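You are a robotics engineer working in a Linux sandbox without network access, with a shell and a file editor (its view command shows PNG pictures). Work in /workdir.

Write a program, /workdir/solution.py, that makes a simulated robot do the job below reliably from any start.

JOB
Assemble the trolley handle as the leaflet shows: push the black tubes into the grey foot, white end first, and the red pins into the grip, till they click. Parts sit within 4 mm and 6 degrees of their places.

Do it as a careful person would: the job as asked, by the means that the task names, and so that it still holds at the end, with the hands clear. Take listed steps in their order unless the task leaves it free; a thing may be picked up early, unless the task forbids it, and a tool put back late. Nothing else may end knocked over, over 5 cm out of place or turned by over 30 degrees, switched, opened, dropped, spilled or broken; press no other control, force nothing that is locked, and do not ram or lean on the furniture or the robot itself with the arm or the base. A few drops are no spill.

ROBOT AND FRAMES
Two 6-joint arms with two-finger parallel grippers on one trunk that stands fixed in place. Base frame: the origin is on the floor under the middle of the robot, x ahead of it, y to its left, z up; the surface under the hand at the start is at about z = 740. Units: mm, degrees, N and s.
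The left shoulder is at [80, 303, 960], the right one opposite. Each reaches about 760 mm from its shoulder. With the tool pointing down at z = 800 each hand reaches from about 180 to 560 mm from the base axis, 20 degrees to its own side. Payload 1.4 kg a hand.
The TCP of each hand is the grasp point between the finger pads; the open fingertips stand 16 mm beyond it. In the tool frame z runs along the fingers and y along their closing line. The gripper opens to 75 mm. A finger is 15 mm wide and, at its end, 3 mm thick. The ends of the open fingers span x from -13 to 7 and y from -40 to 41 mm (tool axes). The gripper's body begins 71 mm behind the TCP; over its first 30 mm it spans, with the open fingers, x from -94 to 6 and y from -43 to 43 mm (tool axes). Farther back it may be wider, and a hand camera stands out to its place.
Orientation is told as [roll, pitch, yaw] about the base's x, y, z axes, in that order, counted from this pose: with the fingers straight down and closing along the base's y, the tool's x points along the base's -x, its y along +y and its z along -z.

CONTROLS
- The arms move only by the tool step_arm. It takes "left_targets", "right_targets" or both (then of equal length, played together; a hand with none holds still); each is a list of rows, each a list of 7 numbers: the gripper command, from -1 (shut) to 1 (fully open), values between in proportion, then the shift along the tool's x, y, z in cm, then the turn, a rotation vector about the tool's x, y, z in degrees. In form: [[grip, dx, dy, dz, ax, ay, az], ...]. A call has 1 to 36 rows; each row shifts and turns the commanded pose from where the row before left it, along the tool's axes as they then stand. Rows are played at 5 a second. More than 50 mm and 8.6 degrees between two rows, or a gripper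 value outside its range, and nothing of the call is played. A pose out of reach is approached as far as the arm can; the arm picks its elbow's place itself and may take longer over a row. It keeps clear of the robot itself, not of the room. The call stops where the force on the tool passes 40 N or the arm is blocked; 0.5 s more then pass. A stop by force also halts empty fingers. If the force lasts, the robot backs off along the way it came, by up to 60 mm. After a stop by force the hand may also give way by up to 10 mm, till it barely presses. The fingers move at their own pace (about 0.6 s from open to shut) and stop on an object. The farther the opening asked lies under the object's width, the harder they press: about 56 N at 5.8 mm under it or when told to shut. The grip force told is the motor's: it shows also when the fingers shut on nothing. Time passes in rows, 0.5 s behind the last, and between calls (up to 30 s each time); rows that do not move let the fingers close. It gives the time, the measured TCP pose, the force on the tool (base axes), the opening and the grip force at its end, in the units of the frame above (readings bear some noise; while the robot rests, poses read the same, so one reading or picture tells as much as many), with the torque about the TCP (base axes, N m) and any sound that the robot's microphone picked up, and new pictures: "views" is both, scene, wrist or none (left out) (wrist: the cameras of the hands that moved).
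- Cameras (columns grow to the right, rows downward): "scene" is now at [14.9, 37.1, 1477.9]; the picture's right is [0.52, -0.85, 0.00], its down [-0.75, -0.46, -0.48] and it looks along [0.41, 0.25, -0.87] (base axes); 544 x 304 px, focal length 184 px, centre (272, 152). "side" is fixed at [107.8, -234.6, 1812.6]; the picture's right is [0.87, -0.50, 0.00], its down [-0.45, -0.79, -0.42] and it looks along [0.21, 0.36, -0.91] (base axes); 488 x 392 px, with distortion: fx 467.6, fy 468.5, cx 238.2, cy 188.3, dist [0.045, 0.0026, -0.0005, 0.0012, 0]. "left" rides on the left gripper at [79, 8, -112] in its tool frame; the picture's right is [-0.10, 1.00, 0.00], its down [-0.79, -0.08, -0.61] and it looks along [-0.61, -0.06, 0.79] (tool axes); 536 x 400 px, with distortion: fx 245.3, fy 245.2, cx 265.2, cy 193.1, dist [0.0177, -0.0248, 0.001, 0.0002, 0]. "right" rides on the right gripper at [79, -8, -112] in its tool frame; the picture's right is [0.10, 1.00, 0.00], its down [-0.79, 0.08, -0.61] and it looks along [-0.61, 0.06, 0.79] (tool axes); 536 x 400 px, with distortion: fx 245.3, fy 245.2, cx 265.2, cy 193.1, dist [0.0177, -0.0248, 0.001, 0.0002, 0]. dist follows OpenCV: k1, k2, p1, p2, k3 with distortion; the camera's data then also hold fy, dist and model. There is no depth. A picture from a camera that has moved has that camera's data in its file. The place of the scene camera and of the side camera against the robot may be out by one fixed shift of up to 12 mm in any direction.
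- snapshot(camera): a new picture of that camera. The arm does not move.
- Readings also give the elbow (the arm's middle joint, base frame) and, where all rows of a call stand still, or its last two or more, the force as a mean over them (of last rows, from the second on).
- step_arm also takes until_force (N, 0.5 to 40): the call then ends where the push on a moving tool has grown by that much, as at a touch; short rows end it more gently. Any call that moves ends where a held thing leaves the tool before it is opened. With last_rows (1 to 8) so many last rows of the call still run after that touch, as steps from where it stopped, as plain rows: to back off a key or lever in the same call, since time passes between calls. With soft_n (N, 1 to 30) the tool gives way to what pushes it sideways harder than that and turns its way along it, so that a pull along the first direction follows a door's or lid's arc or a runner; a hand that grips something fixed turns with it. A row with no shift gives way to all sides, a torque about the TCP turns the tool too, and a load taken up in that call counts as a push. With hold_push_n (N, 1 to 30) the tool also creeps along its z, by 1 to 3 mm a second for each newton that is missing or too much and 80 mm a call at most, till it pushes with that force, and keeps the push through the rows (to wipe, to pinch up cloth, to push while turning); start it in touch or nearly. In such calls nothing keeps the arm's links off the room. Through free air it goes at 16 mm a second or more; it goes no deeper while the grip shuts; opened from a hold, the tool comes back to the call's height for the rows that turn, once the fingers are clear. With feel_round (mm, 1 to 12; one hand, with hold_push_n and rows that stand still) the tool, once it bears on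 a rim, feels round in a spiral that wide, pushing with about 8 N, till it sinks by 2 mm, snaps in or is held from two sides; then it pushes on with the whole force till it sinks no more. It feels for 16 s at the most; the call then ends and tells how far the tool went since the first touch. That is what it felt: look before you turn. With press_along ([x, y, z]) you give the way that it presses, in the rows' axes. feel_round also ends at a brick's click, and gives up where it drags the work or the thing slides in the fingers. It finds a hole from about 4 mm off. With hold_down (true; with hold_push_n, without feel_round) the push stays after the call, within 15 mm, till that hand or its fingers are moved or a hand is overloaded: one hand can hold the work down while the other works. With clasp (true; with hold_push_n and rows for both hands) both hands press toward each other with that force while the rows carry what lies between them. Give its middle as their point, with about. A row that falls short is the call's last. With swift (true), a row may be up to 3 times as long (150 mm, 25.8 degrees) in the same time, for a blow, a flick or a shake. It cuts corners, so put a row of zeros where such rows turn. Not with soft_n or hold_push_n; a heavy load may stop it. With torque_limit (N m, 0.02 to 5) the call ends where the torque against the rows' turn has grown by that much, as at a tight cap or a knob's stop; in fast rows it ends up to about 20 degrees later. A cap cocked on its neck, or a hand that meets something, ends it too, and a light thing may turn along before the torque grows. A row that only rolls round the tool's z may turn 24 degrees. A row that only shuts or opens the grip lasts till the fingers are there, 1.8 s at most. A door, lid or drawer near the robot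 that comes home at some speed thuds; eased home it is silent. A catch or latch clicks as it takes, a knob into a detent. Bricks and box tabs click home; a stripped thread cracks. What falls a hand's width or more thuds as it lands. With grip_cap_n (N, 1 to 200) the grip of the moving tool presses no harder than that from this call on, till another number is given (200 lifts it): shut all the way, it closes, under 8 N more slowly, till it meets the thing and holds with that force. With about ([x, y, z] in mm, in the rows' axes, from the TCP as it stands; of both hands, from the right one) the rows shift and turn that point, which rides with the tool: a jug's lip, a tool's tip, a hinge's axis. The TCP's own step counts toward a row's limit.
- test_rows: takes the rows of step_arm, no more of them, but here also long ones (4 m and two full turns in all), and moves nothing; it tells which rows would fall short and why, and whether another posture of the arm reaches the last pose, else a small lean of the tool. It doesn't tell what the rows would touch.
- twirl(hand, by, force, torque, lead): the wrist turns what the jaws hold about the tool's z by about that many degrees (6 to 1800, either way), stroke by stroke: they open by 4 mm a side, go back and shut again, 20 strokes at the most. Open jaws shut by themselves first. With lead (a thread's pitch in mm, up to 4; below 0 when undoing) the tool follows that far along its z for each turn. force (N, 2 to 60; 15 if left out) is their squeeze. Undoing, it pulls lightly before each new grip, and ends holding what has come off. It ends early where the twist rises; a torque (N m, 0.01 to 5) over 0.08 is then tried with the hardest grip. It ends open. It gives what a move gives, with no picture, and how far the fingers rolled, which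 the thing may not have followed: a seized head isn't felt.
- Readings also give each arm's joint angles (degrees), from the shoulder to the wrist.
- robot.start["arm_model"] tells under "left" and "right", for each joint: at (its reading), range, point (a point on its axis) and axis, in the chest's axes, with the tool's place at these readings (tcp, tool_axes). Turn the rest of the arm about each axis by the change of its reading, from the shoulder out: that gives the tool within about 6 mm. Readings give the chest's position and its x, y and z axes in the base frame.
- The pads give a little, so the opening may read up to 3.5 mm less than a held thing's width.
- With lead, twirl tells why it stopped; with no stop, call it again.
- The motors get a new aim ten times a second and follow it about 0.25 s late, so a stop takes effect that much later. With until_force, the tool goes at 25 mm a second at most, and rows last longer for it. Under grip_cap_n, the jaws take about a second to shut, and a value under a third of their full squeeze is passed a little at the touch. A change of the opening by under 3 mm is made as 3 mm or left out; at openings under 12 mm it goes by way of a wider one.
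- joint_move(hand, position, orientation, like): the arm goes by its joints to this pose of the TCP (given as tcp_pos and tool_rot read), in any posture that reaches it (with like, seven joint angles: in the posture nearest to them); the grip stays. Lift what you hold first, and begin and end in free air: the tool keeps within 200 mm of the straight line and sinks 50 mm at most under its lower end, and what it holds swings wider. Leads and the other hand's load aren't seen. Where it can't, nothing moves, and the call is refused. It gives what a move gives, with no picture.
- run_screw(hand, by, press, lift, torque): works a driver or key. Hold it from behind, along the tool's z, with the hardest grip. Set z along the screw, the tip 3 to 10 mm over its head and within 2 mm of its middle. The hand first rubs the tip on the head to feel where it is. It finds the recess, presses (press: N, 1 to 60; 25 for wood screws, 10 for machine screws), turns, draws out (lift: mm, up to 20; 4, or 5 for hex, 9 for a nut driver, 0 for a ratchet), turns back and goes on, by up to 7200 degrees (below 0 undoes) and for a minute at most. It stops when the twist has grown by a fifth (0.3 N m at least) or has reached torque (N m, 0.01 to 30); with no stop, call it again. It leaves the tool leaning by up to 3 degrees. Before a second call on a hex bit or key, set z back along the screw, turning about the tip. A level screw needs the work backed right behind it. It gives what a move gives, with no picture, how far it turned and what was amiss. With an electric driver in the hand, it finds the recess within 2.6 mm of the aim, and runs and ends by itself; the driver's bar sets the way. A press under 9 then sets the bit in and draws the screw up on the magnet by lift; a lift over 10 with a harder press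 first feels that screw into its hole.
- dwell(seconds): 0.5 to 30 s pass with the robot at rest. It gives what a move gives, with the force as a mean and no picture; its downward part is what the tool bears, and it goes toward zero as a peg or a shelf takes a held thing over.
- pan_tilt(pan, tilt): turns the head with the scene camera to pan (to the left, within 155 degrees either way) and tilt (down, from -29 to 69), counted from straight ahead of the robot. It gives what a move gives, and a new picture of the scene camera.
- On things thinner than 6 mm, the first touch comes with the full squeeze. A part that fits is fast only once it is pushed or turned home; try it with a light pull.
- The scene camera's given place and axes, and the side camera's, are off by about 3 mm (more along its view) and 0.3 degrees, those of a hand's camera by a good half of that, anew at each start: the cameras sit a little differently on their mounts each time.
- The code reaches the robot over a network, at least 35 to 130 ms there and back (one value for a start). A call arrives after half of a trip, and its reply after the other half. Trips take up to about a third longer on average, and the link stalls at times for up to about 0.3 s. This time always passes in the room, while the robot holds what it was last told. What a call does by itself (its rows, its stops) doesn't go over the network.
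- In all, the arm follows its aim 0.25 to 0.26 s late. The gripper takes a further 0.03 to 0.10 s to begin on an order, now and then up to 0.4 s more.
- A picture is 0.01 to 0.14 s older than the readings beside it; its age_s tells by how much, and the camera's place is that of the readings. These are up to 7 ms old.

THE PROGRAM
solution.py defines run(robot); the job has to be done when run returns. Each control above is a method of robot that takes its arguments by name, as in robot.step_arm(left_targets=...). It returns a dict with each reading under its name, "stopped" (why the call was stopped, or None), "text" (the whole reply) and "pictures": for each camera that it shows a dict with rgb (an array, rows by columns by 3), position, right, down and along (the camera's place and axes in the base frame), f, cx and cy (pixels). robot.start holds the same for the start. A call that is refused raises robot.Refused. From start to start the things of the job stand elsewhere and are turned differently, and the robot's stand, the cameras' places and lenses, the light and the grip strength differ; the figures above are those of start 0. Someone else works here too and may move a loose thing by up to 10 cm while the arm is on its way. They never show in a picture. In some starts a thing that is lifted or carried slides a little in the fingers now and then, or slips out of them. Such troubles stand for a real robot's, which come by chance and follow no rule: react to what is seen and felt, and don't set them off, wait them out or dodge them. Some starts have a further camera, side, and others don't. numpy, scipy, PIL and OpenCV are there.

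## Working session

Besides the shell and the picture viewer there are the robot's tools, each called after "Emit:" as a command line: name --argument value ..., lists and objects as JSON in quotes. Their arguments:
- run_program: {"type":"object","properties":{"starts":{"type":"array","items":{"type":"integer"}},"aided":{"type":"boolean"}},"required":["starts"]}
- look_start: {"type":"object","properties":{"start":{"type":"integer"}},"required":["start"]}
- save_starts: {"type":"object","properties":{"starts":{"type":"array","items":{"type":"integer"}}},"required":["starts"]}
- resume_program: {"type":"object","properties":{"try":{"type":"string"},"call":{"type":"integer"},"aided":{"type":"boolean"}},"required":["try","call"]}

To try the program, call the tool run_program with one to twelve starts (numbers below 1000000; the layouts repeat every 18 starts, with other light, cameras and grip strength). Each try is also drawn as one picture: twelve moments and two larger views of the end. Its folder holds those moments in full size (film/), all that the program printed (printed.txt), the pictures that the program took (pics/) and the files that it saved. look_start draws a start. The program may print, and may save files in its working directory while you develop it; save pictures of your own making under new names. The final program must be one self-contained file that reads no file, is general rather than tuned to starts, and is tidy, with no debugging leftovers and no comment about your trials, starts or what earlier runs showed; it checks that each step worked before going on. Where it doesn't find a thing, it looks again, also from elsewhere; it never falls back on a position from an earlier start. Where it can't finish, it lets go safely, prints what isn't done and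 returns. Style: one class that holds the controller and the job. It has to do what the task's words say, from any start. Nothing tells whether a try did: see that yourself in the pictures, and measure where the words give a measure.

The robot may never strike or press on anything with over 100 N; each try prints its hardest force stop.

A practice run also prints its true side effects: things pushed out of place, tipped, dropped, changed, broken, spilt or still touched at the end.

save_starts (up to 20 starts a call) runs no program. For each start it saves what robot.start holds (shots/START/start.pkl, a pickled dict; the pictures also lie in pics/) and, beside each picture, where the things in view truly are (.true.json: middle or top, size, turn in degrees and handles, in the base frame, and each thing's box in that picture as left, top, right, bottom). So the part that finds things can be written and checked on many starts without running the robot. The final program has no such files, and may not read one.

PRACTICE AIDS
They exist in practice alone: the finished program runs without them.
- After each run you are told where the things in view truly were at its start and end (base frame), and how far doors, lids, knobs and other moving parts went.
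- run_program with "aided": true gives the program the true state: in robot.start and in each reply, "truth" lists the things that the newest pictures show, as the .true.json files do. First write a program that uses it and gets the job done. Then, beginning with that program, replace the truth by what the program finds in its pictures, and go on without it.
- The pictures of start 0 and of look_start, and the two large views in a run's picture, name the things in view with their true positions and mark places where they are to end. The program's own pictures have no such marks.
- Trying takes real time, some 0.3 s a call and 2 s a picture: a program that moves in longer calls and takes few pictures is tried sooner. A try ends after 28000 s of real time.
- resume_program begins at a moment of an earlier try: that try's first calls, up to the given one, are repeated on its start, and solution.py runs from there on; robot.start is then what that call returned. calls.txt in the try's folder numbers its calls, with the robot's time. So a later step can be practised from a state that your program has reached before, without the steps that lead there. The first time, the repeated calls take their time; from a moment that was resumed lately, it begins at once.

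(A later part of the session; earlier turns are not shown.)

View /workdir/tmp/v.png

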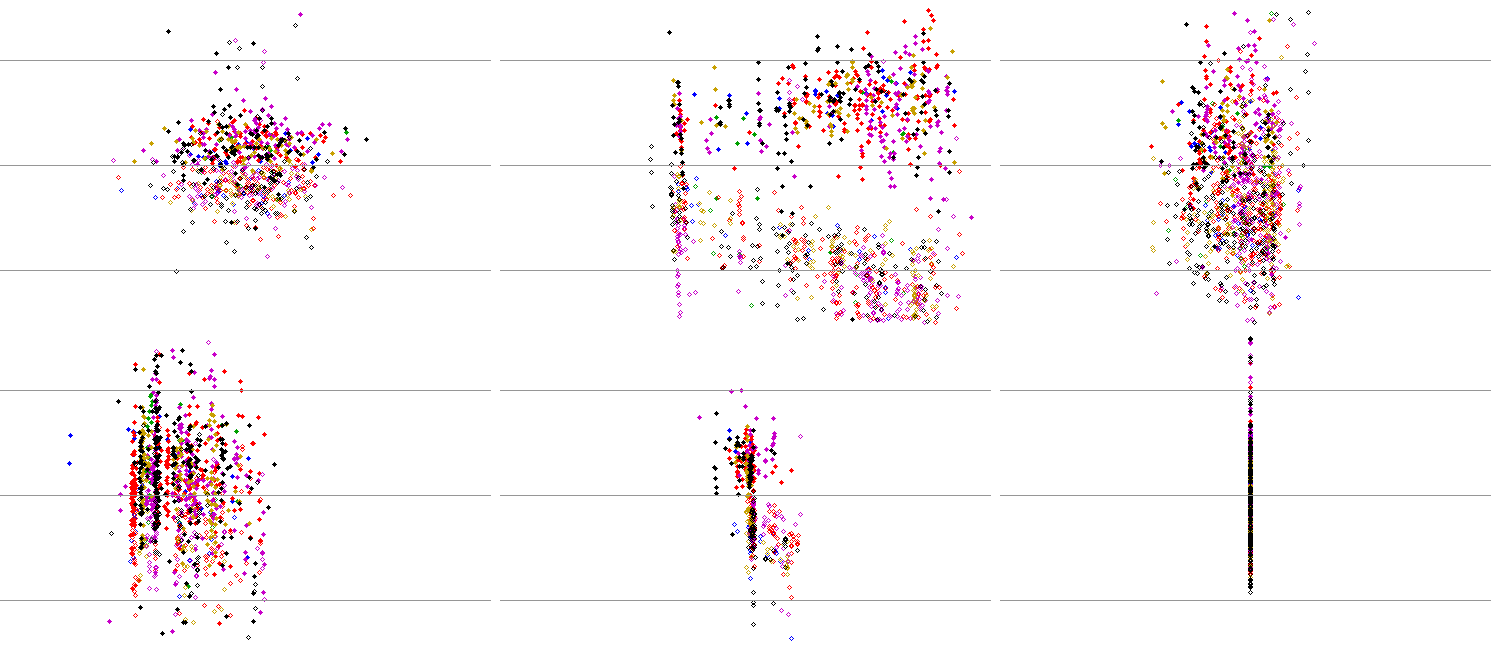

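```bash
cd /workdir && ls && wc -l src/*.py && cat mk.sh nt.sh && cat src/a_geo.py src/b_shapes.py
```

```text
dev
mk.sh
nt.sh
pics
runs
shots
solution.py
src
start0
tmp
  178 src/a_geo.py
  164 src/b_shapes.py
  287 src/c_vision.py
  180 src/d_state.py
  191 src/e_see.py
  150 src/f_move.py
  282 src/g_plan.py
  301 src/h_job.py
   33 src/i_run.py
 1766 total
#!/bin/sh
cd /workdir && cat src/*.py dev/harness.py ${1:-tmp/main.py} > solution.py && python3 -m py_compile solution.py && rm -rf __pycache__
#!/bin/sh
d=$(ls -d /workdir/runs/${1:-[0-9]}* | tail -1); echo $d; grep -v '^ *\(~\|\^\)' $d/notes.txt | tail -${2:-60} | cut -c1-${3:-260}
"""Two-handed assembly of the trolley handle.

Lengths are in mm, angles in degrees, forces in N. Poses are 4 x 4 transforms; a twist is a shift and a rotation vector.
"""
from bisect import insort
from itertools import islice, product
from types import SimpleNamespace as NS

import cv2
import numpy as np
from scipy.spatial import ConvexHull
from scipy.spatial.transform import Rotation

TABLE = 740.0
HANDS = ('left', 'right')
SIDE = {'left': 1.0, 'right': -1.0}
OTHER = {'left': 'right', 'right': 'left'}
DOWN = np.diag([-1.0, 1.0, -1.0, 1.0])


# ---------------------------------------------------------------- geometry

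def shift(x=0.0, y=0.0, z=0.0):
    T = np.eye(4)
    T[:3, 3] = x, y, z
    return T


def turn(axis, degrees):
    c, s = np.cos(np.radians(degrees)), np.sin(np.radians(degrees))
    i, j = {'x': (1, 2), 'y': (2, 0), 'z': (0, 1)}[axis]
    T = np.eye(4)
    T[i, i] = T[j, j] = c
    T[i, j], T[j, i] = -s, s
    return T


def inv(T):
    out = np.eye(4)
    out[:3, :3] = T[:3, :3].T
    out[:3, 3] = -T[:3, :3].T @ T[:3, 3]
    return out


def apply(T, points):
    return np.asarray(points, float) @ T[:3, :3].T + T[:3, 3]


def from_twist(v):
    T = shift(*v[:3])
    T[:3, :3] = cv2.Rodrigues(np.radians(np.asarray(v[3:], float)))[0]
    return T


def to_twist(T):
    return np.r_[T[:3, 3], np.degrees(Rotation.from_matrix(T[:3, :3]).as_rotvec())]


def adjoint(T):
    """Carries a twist of the frame at T over to the frame that T is given in."""
    A = np.zeros((6, 6))
    A[:3, :3] = A[3:, 3:] = T[:3, :3]
    A[:3, 3:] = np.radians(np.cross(T[:3, 3], T[:3, :3].T).T)
    return A


def flat(x, y, z, yaw):
    return shift(x, y, z) @ turn('z', yaw)


def yaw_of(T):
    return np.degrees(np.arctan2(-T[0, 1], T[1, 1]))


def wrap(angle, period=360.0):
    return (angle + period / 2) % period - period / 2


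def pointing(x, y, z, yaw=0.0, tilt=0.0):
    """A tool pose with the fingers down, turned by yaw and then tipped forward by tilt."""
    return flat(x, y, z, yaw) @ turn('y', -tilt) @ DOWN


# ---------------------------------------------------------------- arms

JOINT_LOW = np.array([-100.0, -60.0, 22.0, -83.0, 8.0, -112.0])
JOINT_HIGH = np.array([100.0, 112.0, 169.0, 83.0, 172.0, 112.0])
JOINT_SPRING = np.radians([80.0, 80.0, 80.0, 10.0, 10.0, 10.0])
LINK_MASSES = ((1, (0, 0, 130), 1.3), (2, (-55, 0, 120), 1.0), (3, (0, 0, 40), 0.45), (4, (0, 0, 0), 0.35), (5, (0, 0, 70), 0.7))


def arm_base(hand):
    return shift(60, 300 * SIDE[hand], 959.65)


def joint_frames(hand, q):
    """Frames behind each of the six joints, then that of the TCP."""
    s = SIDE[hand]
    steps = (arm_base(hand) @ turn('z', -s * q[0]), shift(20.1, 0, 0) @ turn('y', q[1]),
             shift(0, 0, 264) @ turn('y', q[2]), shift(-60, 0, 244.9) @ turn('y', q[3]),
             shift(0, 0, 73.6) @ turn('x', -s * (q[4] - 90)), turn('z', -s * q[5]), shift(44.05, 0, 166.5))
    frames = [steps[0]]
    for step in steps[1:]:
        frames.append(frames[-1] @ step)
    return frames


def forward(hand, q):
    return joint_frames(hand, q)[-1]


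def jacobian(hand, frames):
    """Base-frame shift of the TCP and turn of the tool for one radian of each joint."""
    s = SIDE[hand]
    axes = np.array([f[:3, k] * g for f, k, g in zip(frames, (2, 1, 1, 1, 0, 2), (-s, 1, 1, 1, -s, -s))])
    levers = frames[-1][:3, 3] - np.array([f[:3, 3] for f in frames[:6]])
    return np.vstack([np.cross(axes, levers).T, axes.T])


def wrench(T, point, force):
    """A force at a point, as force and torque about the origin of T."""
    return np.r_[force, np.cross(point - T[:3, 3], force)]


def own_weight(hand, frames):
    """What the arm's weight puts on each joint, in N m."""
    J = jacobian(hand, frames)
    return sum(wrench(frames[-1], apply(frames[k], middle), (0, 0, -9.81 * mass)) @ J * (np.arange(6) <= k)
               for k, middle, mass in LINK_MASSES) / 1000


def inverse(hand, T):
    """Joint angles for one or many TCP poses; where a pose is too far off, the elbow comes out straight."""
    s = SIDE[hand]
    x, y, z = np.moveaxis(T[..., :3, 3] - T[..., :3, :3] @ (44.05, 0, 166.5) - arm_base(hand)[:3, 3], -1, 0)
    swing = np.arctan2(y, x)
    outward = np.cos(swing) * T[..., 0, 2] + np.sin(swing) * T[..., 1, 2]
    side = [np.cos(swing) * T[..., 1, k] - np.sin(swing) * T[..., 0, k] for k in range(3)]
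    pitch, lean, roll = np.arctan2(outward, T[..., 2, 2]) % (2 * np.pi), -np.arcsin(np.clip(side[2], -1, 1)), np.arctan2(side[0], side[1])
    r, z = np.hypot(x, y) - 20.1 - 73.6 * np.sin(pitch), z - 73.6 * np.cos(pitch)
    fore, crook = np.hypot(60, 244.9), np.arctan2(60, 244.9)
    bend = np.arccos(np.clip((r * r + z * z - 264 ** 2 - fore ** 2) / (2 * 264 * fore), -1, 1))
    upper = np.arctan2(r, z) - np.arctan2(fore * np.sin(bend), 264 + fore * np.cos(bend))
    return np.degrees(np.stack([-s * swing, upper, bend + crook, pitch - upper - bend - crook, np.pi / 2 - s * lean, -s * roll], -1))


def spare_of(q):
    """The degrees left to the nearest joint limit (negative: out of reach)."""
    return np.minimum(q - JOINT_LOW, JOINT_HIGH - q).min(-1)


def ready_pose(hand, z):
    return pointing(360, 280 * SIDE[hand], z, 0, 10)


def drawn_in(hand, T):
    """A tool pose moved toward the shoulder as far as needed to leave the arm well bent."""
    way = (apply(T, (-44, 0, -240)) - arm_base(hand)[:3, 3])[:2]
    return shift(*way * min(420 / np.linalg.norm(way) - 1, 0)) @ T


def glide(hand, A, B, pace=28.0):
    """Tool poses from A to B that start and end gently, at about `pace` mm a row, with the wrist turning the way it can."""
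    ends = []
    for T in (A, B):
        angles = Rotation.from_matrix((T @ DOWN)[:3, :3]).as_euler('ZYX', degrees=True)
        swing = -SIDE[hand] * inverse(hand, T)[0]
        ends.append(np.r_[T[:3, 3], swing + wrap(angles[0] - swing), angles[1:]])
    change = ends[1] - ends[0]
    count = int(max(np.linalg.norm(change[:3]), 5.6 * np.linalg.norm(change[3:])) / pace) + 2
    shares = (1 - np.cos(np.pi * np.arange(1, count + 1) / count)) / 2
    return [flat(*v[:4]) @ turn('y', v[4]) @ turn('x', v[5]) @ DOWN for v in ends[0] + shares[:, None] * change]


def read_pose(reply, hand):
    T = shift(*reply[hand + '_tcp_pos'])
    T[:3, :3] = Rotation.from_euler('xyz', reply[hand + '_tool_rot'], degrees=True).as_matrix()
    return T @ DOWN


# ---------------------------------------------------------------- shapes
# A part's frame has its origin in the part's middle, x across the handle, y toward the foot's closed back and z up.
# A pin's y runs from its head to its tip.

SOCKET = 65.0


def block(xs, ys, zs):
    return np.array([(x, y, z) for x in xs for y in ys for z in zs], float)


def sleeve(x, outer, bore):
    """Four walls round a rectangular bore along y; outer and bore list (y, half width, half height)."""
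    rings = list(outer) + list(bore)
    walls = [[(x + s * a, y, e * b) for y, a, b in rings for s in (-1, 1)] for e in (-1, 1)]
    walls += [[(x + e * a, y, s * b) for y, a, b in rings for s in (-1, 1)] for e in (-1, 1)]
    return [np.array(w, float) for w in walls]


def turned(*rings):
    """A round solid along y; rings list (y, radius)."""
    a = np.arange(24) * np.pi / 12
    return np.vstack([np.c_[r * np.cos(a), np.full(24, y), r * np.sin(a)] for y, r in rings])


def rounded(half, y0, y1, height, r):
    ways = [(np.cos(a) * np.cos(e), np.sin(a) * np.cos(e), np.sin(e)) for a in np.radians([0, 30, 60, 90]) for e in np.radians([0, 30, 60])]
    corner = np.array(ways + [(0, 0, 1)]) * r + (half - r, (y1 - y0) / 2 - r, height - r)
    return np.vstack([corner * signs for signs in block((-1, 1), (-1, 1), (-1, 1))]) + (0, (y0 + y1) / 2, 0)


def web(y0, y1, height):
    half, wall = SOCKET - 16.8, 2.0
    solids = [block((-half, half), ys, zs) for ys, zs in
              (((y0, y0 + wall), (-height, height)), ((y1 - wall, y1), (-height, height)), ((y0 + wall, y1 - wall), (-1, 1)))]
    return solids + [block((x - wall / 2, x + wall / 2), (y0 + wall, y1 - wall), (-height, height)) for x in (-24, 0, 24)]


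def hole_rim(x, y, z, radius):
    a = np.arange(17) * np.pi / 8
    points = np.c_[x + radius * np.cos(a), y + radius * np.sin(a), np.full(17, z)]
    return [(p, q, (0, 0, 1)) for p, q in zip(points, points[1:])]


def prism(outline, height):
    return np.vstack([np.c_[outline, np.full(len(outline), z)] for z in (TABLE, TABLE + height)])


def skin(solids, pitch):
    """Points spread over the faces of convex solids."""
    points = []
    for solid in solids:
        for a, b, c in solid[ConvexHull(solid).simplices]:
            n = int(np.linalg.norm([b - a, c - a, c - b], axis=1).max() / pitch) + 1
            points += [a + (b - a) * i / n + (c - a) * j / n for i in range(n + 1) for j in range(n + 1 - i)]
    points = np.array(points)
    return np.vstack([points[np.unique(np.round(points / pitch), axis=0, return_index=True)[1]], *solids])


def faces_of(solids, margins=0.0):
    """The planes that bound some convex solids, and where each solid's planes begin in that list."""
    planes = [np.unique(np.round(ConvexHull(s).equations, 6), axis=0) - (0, 0, 0, margin)
              for s, margin in zip(solids, np.broadcast_to(margins, len(solids)))]
    return NS(planes=np.vstack(planes).astype(np.float32), starts=np.cumsum([0] + [len(p) for p in planes[:-1]]), solids=solids)


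def distance_to(body, points):
    """Roughly how far each point lies outside the nearest solid (negative: inside)."""
    d = np.asarray(points, np.float32) @ body.planes[:, :3].T + body.planes[:, 3]
    return np.maximum.reduceat(d, body.starts, 1).min(1)


def ray_hits(body, eye, points, reach, grow=0.0):
    """Whether the line from the eye toward each point meets a solid within `reach` times the way to the point."""
    normals = body.planes[:, :3]
    gap = (grow - normals @ eye - body.planes[:, 3]).astype(np.float32)
    rate = (points - eye).astype(np.float32) @ normals.T
    t = gap / np.where(np.abs(rate) < 1e-6, 1e-6, rate)
    enter = np.maximum.reduceat(np.where(rate <= -1e-6, t, 0), body.starts, 1)
    leave = np.minimum.reduceat(np.where(rate <= -1e-6, np.inf, t), body.starts, 1)
    return ((enter < leave) & (enter < np.reshape(reach, (-1, 1)))).any(1)


def make_shape(solids, marks=(), boxes=(), rest=0.0, colour='dark', pitch=2.5):
    """Points along every true edge of a union of convex solids, with the faces that meet there.

    marks are lines drawn on faces, boxes the footprint as (x0, x1, y0, y1), rest the height of the middle over the table.
    """
    edges = [(np.array(a, float), np.array(b, float), n, n, 1) for a, b, n in marks]
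    for points in solids:
        hull = ConvexHull(points)
        for i, near in enumerate(hull.neighbors):
            for j in near[near > i]:
                n, m = hull.equations[i, :3], hull.equations[j, :3]
                if n @ m < 0.9995:
                    a, b = np.intersect1d(hull.simplices[i], hull.simplices[j])
                    edges.append((points[a], points[b], n, m, 0))
    rows = []
    for a, b, n, m, drawn in edges:
        length = np.linalg.norm(b - a)
        count = int(np.ceil(length / pitch))
        rows += [np.r_[a + (b - a) * (i + 0.5) / count, (b - a) / length, n, m, length / count, drawn] for i in range(count)]
    rows = np.array(rows)
    body = faces_of(solids)
    point, along, n, drawn = rows[:, :3], rows[:, 3:6], rows[:, 6:9], rows[:, 13] > 0
    around = (np.arange(24) + 0.5) * np.pi / 12
    filled = sum(distance_to(body, point + 0.2 * (np.cos(a) * n + np.sin(a) * np.cross(along, n))) < 0 for a in around)
    smooth = ((n * rows[:, 9:12]).sum(1) > 0.8) & ~drawn
    keep = drawn | (filled < 21) & ((filled != 12) | smooth)
    bulk = [block(b[:2], b[2:], (-rest, rest)) for b in boxes] if boxes and colour != 'red' else solids
    return NS(point=point[keep], along=along[keep], faces=rows[keep, 6:12].reshape(-1, 2, 3), length=rows[keep, 12], drawn=drawn[keep],
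              smooth=smooth[keep], hollow=(filled > 12)[keep] & ~drawn[keep], body=body, bulk=faces_of(bulk),
              skin=skin(bulk, 10), boxes=boxes, rest=rest, colour=colour)


def part_shapes():
    foot = [rounded(88, 9.5, 20, 13, 2.3)] + web(-14.3, 9.5, 12)
    bezel = web(-15, 10.5, 11)
    arc = np.radians(np.arange(0, 91, 15))
    corners = [(s * (65.4 + 15 * np.cos(a)), -24 - 15 * np.sin(a), z) for s in (-1, 1) for a in arc for z in (-13, 13)]
    grip = [np.vstack([corners, block((-80.4, 80.4), [-9.2], (-13, 13))])]
    for x in (-SOCKET, SOCKET):
        foot += sleeve(x, [(-20, 16.8, 13), (9.5, 16.8, 13)], [(-20, 15.3, 11.4), (-17, 13.3, 9.3), (9.5, 13.3, 9.3)])
        bezel += sleeve(x, [(-5.6, 16.8, 13), (15, 16.8, 13)], [(15, 15.3, 11.4), (12, 13.3, 9.3), (-5.6, 13.3, 9.3)])
        bezel += sleeve(x, [(-5.6, 18.8, 13), (-15, 18.8, 13)], [(-15, 12.8, 8.8), (-12, 10.8, 6.85), (-5.6, 10.8, 6.85)])
        grip += sleeve(x, [(-9.2, 15.4, 13), (39, 15.4, 13)], [(39, 12.8, 8.8), (36, 10.8, 6.85), (-9.2, 10.8, 6.85)])
    outer = sleeve(0, [(-115, 13, 9), (105, 13, 9)], [(-115, 11.5, 7.5), (105, 11.5, 7.5)])
    outer.append(np.vstack([block((-13, 13), (105, 111), (-9, 9)), block((-11.5, 11.5), [115], (-7.5, 7.5))]))
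    seam = [((-13, 105, 9), (13, 105, 9), (0, 0, 1))] + [((13 * s, 105, -9), (13 * s, 105, 9), (s, 0, 0)) for s in (-1, 1)]
    inner = sleeve(0, [(-135, 10.5, 6.5), (135, 10.5, 6.5)], [(-135, 9.3, 5.3), (135, 9.3, 5.3)])
    pin = [turned((-15.5, 7.5), (-6, 7.5)), turned((-6, 3), (12.5, 3), (15.5, 1.7))]
    return dict(
        foot=make_shape(foot, (), [(-88, 88, 9.5, 20), (-81.8, 81.8, -14.3, 9.5), (-81.8, -48.2, -20, -14.3), (48.2, 81.8, -20, -14.3)], 13),
        bezel=make_shape(bezel, (), [(-83, 83, -15, 10.5), (-81.8, -48.2, 10.5, 15), (48.2, 81.8, 10.5, 15)], 13),
        grip=make_shape(grip, hole_rim(-SOCKET, 24.5, 13, 3.6) + hole_rim(SOCKET, 24.5, 13, 3.6),
                        [(-79, 79, -39, -9.2), (-80.4, -49.6, -25, 39), (49.6, 80.4, -25, 39)], 13),
        outer=make_shape(outer, seam, [(-13, 13, -115, 115)], 9),
        inner=make_shape(inner, hole_rim(0, -120.5, 6.5, 3.6) + hole_rim(0, 120.5, 6.5, 3.6), [(-10.5, 10.5, -135, 135)], 6.5, 'silver'),
        pin=make_shape(pin, (), [(-7.5, 7.5, -15.5, -6), (-3, 3, -6, 15)], 7.5, 'red', 1.2),
        block=make_shape([block((-48, 48), (-22, 22), (-10, 10))], (), [(-48, 48, -22, 22)], 10, 'wood'))


def finger_solids(width):
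    solids = []
    for s in (-1, 1):
        cuts = [block((6, far), (s * width / 2, s * (width / 2 + thick)), [z])
                for z, far, thick in ((16, -6, 3), (-9, -24, 9), (-48, -60, 25), (-56, -92, 26), (-69, -92, 26))]
        solids += [np.vstack(cuts[0:2]), np.vstack(cuts[1:3]), np.vstack(cuts[2:5])]
    return solids


PALM = [block((-94, 5), (-46, 46), (-101, -62)), block((-75, -13), (-31, 31), (-205, -101))]
UPPER_ARM = [(1, block((-32, 32), (-42, 42), (-35, 295))), (2, block((-98, 40), (-48, 48), (-40, 70)))]
LOWER_ARM = [(2, block((-95, -25), (-38, 38), (0, 280))), (3, block((-36, 36), (-42, 42), (-36, 108))),
             (6, block((62, 96), (-22, 22), (-140, -100))), (6, block((-15, 80), (-16, 16), (-150, -122)))]
BASE_PLATE = block((-300, 152), (-375, 375), (895, 922))


def arm_solids(hand, q):
    """Upper arm, forearm, wrist and hand camera in the base frame."""
    frames = joint_frames(hand, q)
    return [apply(frames[k], solid) for k, solid in UPPER_ARM + LOWER_ARM]
```

```bash
cd /workdir && cat src/d_state.py src/f_move.py
```

```text
# ---------------------------------------------------------------- the controller and the job

PARTS = ('foot', 'outer 1', 'outer 2', 'bezel', 'inner 1', 'inner 2', 'grip', 'pin 1', 'pin 2')
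THINGS = PARTS + ('block',)
JOINT_FRICTION = np.array([0.2, 0.58, 0.2, 0.15, 0.32, 0.25])
JOINT_SAG = np.array([0.0, -0.35, 0.6, 0.0, 0.0, 0.0])
JOINT_GIVE = np.array([0.05, 0.06, 0.06, 0.6, 0.5, 0.5])
JOINT_PLAY = np.array([0.06, 0.06, 0.06, 0.12, 0.12, 0.12])
FREE = 1e3
HOVER = 60.0
WEIGHT = 0.7
HOLD_DOWN = 16.0

# Where a part can be gripped: x, y, the jaws' turn in the part's frame, and the width between the pads.
PLACES = dict(foot=[(x, 2.85, 0, 34.3) for x in (0, -15, 15, -30, 30)],
              bezel=[(x, -2.25, 0, 25.5) for x in (0, -15, 15, -30, 30)],
              grip=[(x, -24.1, 0, 29.8) for x in (0, -15, 15, -30, 30)] + [(x, 10, 90, 30.8) for x in (-SOCKET, SOCKET)],
              outer=[(0, y, 90, 26) for y in range(-90, 91, 30)],
              inner=[(0, y, 90, 21) for y in range(-120, 121, 30)],
              pin=[(0, -10.75, 90, 15)])


# For each kind of part: the y of its seat in the foot's frame, and how far it slides from the first touch to there.
SEATS = dict(outer=(-107.2, 27.8), bezel=(-218.1, 19.1), inner=(-137.2, 230.9), grip=(-282.2, 29.0), pin=(-257.7, 21.5))
STEPS = (('outer', -SOCKET), ('outer', SOCKET), ('bezel', 0), ('inner', -SOCKET), ('inner', SOCKET), ('grip', 0), ('pin', SOCKET), ('pin', -SOCKET))


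class Trouble(Exception):
    """A step did not come out as planned."""


def kind_of(name):
    return name.split()[0]


class Assembler:
    """Keeps one estimate of both arms' errors and of every part's pose, and builds the handle with it."""

    def __init__(self, robot):
        self.robot = robot
        self.reply = robot.start
        self.shapes = part_shapes()
        self.frames, self.P = {}, np.zeros((0, 0))
        self.command = {hand: read_pose(robot.start, hand) for hand in HANDS}
        self.grip = dict.fromkeys(HANDS, 1.0)
        self.views = {}
        self.mat = self.table = np.zeros(GRID.shape[:2], np.uint8)
        self.walls = []
        self.fixtures, self.site, self.snapped, self.troubled = None, None, False, False
        self.finger_skin = skin(finger_solids(0.1), 6)
        self.arm_skin = [(k, skin([solid], 22)) for k, solid in LOWER_ARM + [(6, solid) for solid in PALM]]
        for hand in HANDS:
            self.add_frame(hand + ' base', None, arm_base(hand) @ from_twist([7, 0, -1, 0, -0.9, 0]), [11, 7, 4, 0.3, 0.4, 0.3])
            arm = self.add_frame(hand, hand + ' base', np.eye(4), np.r_[0.5, 0.5, 0.5, 3, 2, 3, 0.5 * JOINT_GIVE, JOINT_PLAY])
            arm.errors, arm.q = np.r_[JOINT_SAG, JOINT_GIVE, np.zeros(6)], inverse(hand, self.command[hand])
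            arm.aim, arm.heading, arm.bias, arm.burden = arm.q, np.zeros(6), np.zeros(6), None
            self.add_frame(hand + ' eye', hand, None, [1.5, 1.5, 1.5, 0.25, 0.25, 0.25])
        for name in THINGS:
            thing = self.add_frame(name, None, None, np.zeros(6))
            thing.shape, thing.seen, thing.missed, thing.facing = self.shapes[kind_of(name)], -1.0, -1.0, 0.0
            thing.line, thing.spin, thing.home = None, 0.0, False
        self.take(robot.start)

    # ---- the estimate: a tree of frames with one covariance over all their errors

    def add_frame(self, name, parent, T, sigma):
        size, count = len(self.P), len(sigma)
        self.P = np.pad(self.P, (0, count))
        self.P[size:, size:] = np.diag(np.square(sigma))
        self.frames[name] = NS(parent=parent, T=T, slot=np.arange(size, size + count), rates=np.eye(6))
        return self.frames[name]

    def pose(self, name, within=None):
        T = np.eye(4)
        while name:
            T, name = self.frames[name].T @ T, self.frames[name].parent
        return inv(self.pose(within)) @ T if within else T

    def rates(self, name, within=None):
        """How the frame's own twist, as seen from another frame, depends on all errors."""
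        J, T, link = np.zeros((6, len(self.P))), np.eye(4), name
        while link:
            frame = self.frames[link]
            J[:, frame.slot] = adjoint(inv(T)) @ frame.rates
            T, link = frame.T @ T, frame.parent
        return J - adjoint(self.pose(within, name)) @ self.rates(within) if within else J

    def spread(self, name, within=None):
        J = self.rates(name, within)
        return J @ self.P @ J.T

    def fuse(self, J, information, pull):
        gain = self.P @ J.T @ np.linalg.inv(np.eye(len(J)) + information @ J @ self.P @ J.T)
        step = gain @ pull
        self.P = self.P - gain @ information @ J @ self.P
        self.P = (self.P + self.P.T) / 2
        for name, frame in self.frames.items():
            if name in HANDS:
                frame.errors = frame.errors + step[frame.slot]
                self.pose_arm(name)
            elif frame.T is not None:
                frame.T = frame.T @ from_twist(step[frame.slot])

    def constrain(self, name, within, T, sigma):
        information = np.diag(1 / np.square(sigma, dtype=float))
        self.fuse(self.rates(name, within), information, information @ to_twist(inv(self.pose(name, within)) @ T))

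    def loosen(self, name, sigma):
        slot = self.frames[name].slot
        self.P[slot, slot] += np.square(sigma)

    def slacken(self, name, slide, pivot):
        """Allow for a held part's sliding and pivoting between the pads."""
        slot, J = self.frames[name].slot, adjoint(inv(self.frames[name].T) @ shift(0, 0, 10))
        self.P[np.ix_(slot, slot)] += J @ np.diag(np.square([slide, 0.1, slide, 0.1, pivot, 0.1])) @ J.T

    def attach(self, name, parent):
        """Let a thing ride with another frame from now on."""
        frame, change = self.frames[name], np.eye(len(self.P))
        change[frame.slot] = self.rates(name, parent)
        frame.T, frame.parent = self.pose(name, parent), parent
        self.P = change @ self.P @ change.T

    def put(self, name, parent, T, sigma):
        """Forget where a thing was and set it anew."""
        frame = self.frames[name]
        frame.T, frame.parent = T, parent
        self.P[frame.slot] = self.P[:, frame.slot] = 0
        self.loosen(name, sigma)

    def lay(self, name, T, shift_sigma, turn_sigma):
        shape = self.frames[name].shape
        give = (0.3, 2.5, 0.1) if shape.colour == 'red' else (0.15, 0.1, 0.2)
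        self.put(name, None, flat(T[0, 3], T[1, 3], TABLE + shape.rest, yaw_of(T)), [shift_sigma, shift_sigma, *give, turn_sigma])

    def pose_arm(self, hand):
        arm = self.frames[hand]
        offset, give, play = arm.errors.reshape(3, 6)
        arm.true_q = arm.q + offset + give * arm.load + play
        frames = joint_frames(hand, arm.true_q)
        J, back = jacobian(hand, frames), frames[-1][:3, :3].T
        J = np.vstack([np.radians(back @ J[:3]), back @ J[3:]])
        arm.T, arm.rates = inv(arm_base(hand)) @ frames[-1], np.hstack([J, J * arm.load, J])

    def take(self, reply):
        """Bring the estimate up to a reply of the robot."""
        self.reply = reply
        for hand in HANDS:
            arm, read = self.frames[hand], read_pose(reply, hand)
            q = inverse(hand, read)
            kept = np.exp(-np.linalg.norm(q - arm.q) / 20)
            play = arm.slot[12:]
            arm.errors[12:] *= kept
            self.P[play] *= kept
            self.P[:, play] *= kept
            self.P[play, play] += (1 - kept ** 2) * JOINT_PLAY ** 2
            arm.q, arm.lead, arm.width = q, inverse(hand, self.command[hand]) - q, reply[hand + '_gripper_width']
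            arm.load = own_weight(hand, joint_frames(hand, q)) - JOINT_SPRING * (arm.lead - np.clip(arm.lead, -JOINT_FRICTION - 0.2, JOINT_FRICTION + 0.2))
            self.pose_arm(hand)
            if self.frames[hand + ' eye'].T is None and hand in reply['pictures']:
                self.frames[hand + ' eye'].T = inv(read) @ make_view(reply['pictures'][hand]).pose

    def known(self):
        return [name for name in THINGS if self.frames[self.root(name)].T is not None]

    def root(self, name):
        while self.frames[name].parent in THINGS:
            name = self.frames[name].parent
        return name

    def members(self, name):
        return [other for other in self.known() if self.root(other) == self.root(name)]

    def holder(self, name):
        return self.frames[self.root(name)].parent

    def loose(self, name):
        return self.frames[name].parent is None and all(self.frames[other].parent != name for other in THINGS)

    # ---- moving

    def true_joints(self, hand, T):
        return inverse(hand, arm_base(hand) @ inv(self.pose(hand + ' base')) @ T)

    def joints_for(self, hand, T, push):
        """The joint readings that put a hand truly at T, and how far beyond them the soft joints must be told to go for a push."""
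        arm, q = self.frames[hand], self.true_joints(hand, T)
        frames = joint_frames(hand, q)
        offset, give, play = arm.errors.reshape(3, 6)
        if arm.burden is not None:
            push = push + wrench(T, apply(T, arm.burden), (0, 0, WEIGHT))
        torque = push @ jacobian(hand, frames) / 1000
        error = offset + give * (own_weight(hand, frames) - torque) + play * np.exp(-np.linalg.norm(q - arm.true_q) / 20)
        return q - error, torque / JOINT_SPRING

    def row(self, hand, A, B):
        step = to_twist(inv(A) @ B)
        return [self.grip[hand], *(step[:3] / 10).tolist(), *step[3:].tolist()]

    def send(self, paths):
        """Play paths of commanded joint angles, one for each hand that moves."""
        rows, last = {hand: [] for hand in paths}, dict(self.command)
        for i in range(max(map(len, paths.values()))):
            ends = {hand: (inverse(hand, last[hand]), path[min(i, len(path) - 1)]) for hand, path in paths.items()}
            steps = np.array([to_twist(inv(last[hand]) @ forward(hand, goal)) for hand, (_, goal) in ends.items()])
            count = int((np.linalg.norm(steps.reshape(-1, 2, 3), axis=2) / (46, 8)).max()) + 1
            for hand, (start, goal) in ends.items():
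                for share in np.arange(1, count + 1) / count:
                    T = forward(hand, start + share * (goal - start))
                    rows[hand].append(self.row(hand, last[hand], T))
                    last[hand] = T
        total = len(next(iter(rows.values())))
        for batch in np.array_split(np.arange(total), (total + 35) // 36):
            self.step({hand: [rows[hand][i] for i in batch] for hand in paths})

    def step(self, rows, views='none'):
        try:
            reply = self.robot.step_arm(**{hand + '_targets': rows[hand] for hand in rows}, views=views)
        except self.robot.Refused as why:
            raise Trouble(why) from None
        self.snapped |= 'snap' in reply['text']
        why = reply['stopped'] or ('out of reach' in reply['text'] and 'out of reach')
        for hand in rows:
            for row in rows[hand]:
                self.command[hand] = self.command[hand] @ from_twist(np.multiply(row[1:], (10, 10, 10, 1, 1, 1)))
            if why:
                arm, self.command[hand] = self.frames[hand], read_pose(reply, hand)
                arm.aim, arm.heading, arm.bias = inverse(hand, self.command[hand]), np.zeros(6), np.zeros(6)
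        self.take(reply)
        if why:
            raise Trouble(why)

    def follow(self, ways, pushes=None):
        """Lead hands through true poses, ahead of the joints' friction; pushes lists the wrench to exert at each pose."""
        paths = {}
        for hand, poses in ways.items():
            arm, paths[hand] = self.frames[hand], []
            before = arm.q
            for T, push in zip(poses, (pushes or {}).get(hand, np.zeros((len(poses), 6)))):
                goal, lead = self.joints_for(hand, T, push)
                arm.heading = np.clip(arm.heading + (goal - before) / 0.15, -1, 1)
                arm.bias = arm.bias * np.exp(-np.linalg.norm(goal - before) / 80)
                arm.aim = before = goal
                paths[hand].append(np.clip(goal + lead + arm.bias + arm.heading * JOINT_FRICTION, JOINT_LOW - 3, JOINT_HIGH + 3))
        self.send(paths)

    def settle(self, hand, T, point=(0, 0, 10), tolerance=1.3):
        """Correct in free air till a point that rides with the tool is where it would be with the tool at T."""
        arm = self.frames[hand]
        for _ in range(4):
            if np.linalg.norm(apply(self.pose(hand), point) - apply(T, point)) < tolerance:
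                break
            short = arm.aim - arm.q
            arm.bias = arm.bias + short * np.where(short * arm.heading > 0, 0.7, 0.3)
            self.follow({hand: [T, T]})

    def move(self, hand, T, pace=10.0):
        self.follow({hand: glide(hand, self.pose(hand), T, pace) + [T]})

    def set_jaws(self, hand, width):
        self.grip[hand] = float(np.clip(width / 37.5 - 1, -1, 1))
        self.step({hand: [[self.grip[hand]] + [0.0] * 6] * 2})

    def look(self, hand, first=()):
        self.step({hand: [[self.grip[hand]] + [0.0] * 6]}, views='wrist')
        return self.study(hand, first)

    # ---- keeping clear

    def load_of(self, hand):
        return [name for name in self.known() if self.holder(name) == hand]

    def surroundings(self, hand=None, but=()):
        """All that an arm has to keep clear of; without a hand, the other arm is taken to be out of the way."""
        things = [apply(self.pose(name), solid) for name in self.known() if name not in but for solid in self.frames[name].shape.bulk.solids]
        rest = [BASE_PLATE] + self.walls + (self.fixtures or [])
        if hand:
            other = self.frames[OTHER[hand]]
            rest += [apply(self.pose(OTHER[hand]), solid) for solid in finger_solids(other.width) + PALM]
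            rest += [apply(self.pose(OTHER[hand] + ' base') @ inv(arm_base(OTHER[hand])), solid) for solid in arm_solids(OTHER[hand], other.true_q)]
        return faces_of(things + rest, [0] * len(things) + [6] * len(rest))

    def spare(self, hand, T):
        q = self.true_joints(hand, T)
        return np.minimum(spare_of(q - self.frames[hand].errors[:6] - JOINT_GIVE * (0, 8, 5, 0, 0, 0)), q[..., 2] - JOINT_LOW[2])

    def fingers(self, T, width):
        return apply(T, self.finger_skin + np.sign(self.finger_skin) * (0, width / 2, 0))

    def room(self, hand, T, width, world, cargo=np.zeros((0, 3))):
        """The least clearance of a hand at T and of the points that it carries; negative where it would touch."""
        frames = joint_frames(hand, self.true_joints(hand, T))
        base = T @ inv(frames[-1])
        body = np.vstack([apply(base @ frames[k], points) for k, points in self.arm_skin])
        near = np.vstack([self.fingers(T, width), apply(T, cargo)])
        return min(distance_to(world, near).min(), distance_to(world, body).min() - 3, body[:, 2].min() - TABLE - 4)

    def allowed(self, hand, poses):
        """Whether the robot would lead a hand through these poses without stopping short of its own body."""
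        poses = poses[::-(len(poses) // 30 + 1)][::-1]
        way = [self.command[hand]] + [forward(hand, self.joints_for(hand, T, np.zeros(6))[0]) for T in poses]
        return 'short' not in self.robot.test_rows(**{hand + '_targets': [self.row(hand, A, B) for A, B in zip(way, way[1:])]})['text']

    def travel(self, hand, T):
        """Go to a pose in free air, over whatever lies between."""
        load, start = self.load_of(hand), self.pose(hand)
        cargo = np.vstack([np.zeros((0, 3))] + [apply(self.pose(name, hand), self.frames[name].shape.skin) for name in load])
        world, width = self.surroundings(hand, load), self.frames[hand].width
        room = min(12, *(self.room(hand, end, width, world, cargo) for end in (start, T))) - 1
        spare = min(0, *(self.spare(hand, end) for end in (start, T))) - 1
        ends = [shift(max(330 - P[0, 3], 0)) @ drawn_in(hand, P) for P in (start, T)]
        for lift in (0, 30, 70, 140, 220):
            for via in ([start, T], ends, [start, *ends, T], [start, ends[0], ready_pose(hand, 0), ends[1], T], [ends[0], ready_pose(hand, 0), ends[1]]):
                top = min(start[2, 3], T[2, 3]) + lift
                stops = [start] + [shift(0, 0, max(top - P[2, 3], 0)) @ P for P in via] + [T]
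                legs = [glide(hand, A, B) for A, B in zip(stops, stops[1:]) if np.abs(A - B).max() > 1e-3] or [[T]]
                poses = sum(legs, [])
                if (self.spare(hand, np.array(poses)).min() > spare and all(self.room(hand, P, width, world, cargo) > room for P in poses)
                        and self.allowed(hand, poses)):
                    for batch in [poses] if len(poses) < 34 else legs:
                        self.follow({hand: batch + [batch[-1]]})
                    return
        raise Trouble('no free way for the %s hand' % hand)

    def park(self, hand):
        rest = pointing(260, 470 * SIDE[hand], 950, 25 * SIDE[hand], 10)
        if np.linalg.norm(self.pose(hand)[:3, 3] - rest[:3, 3]) > 50:
            self.travel(hand, rest)
```

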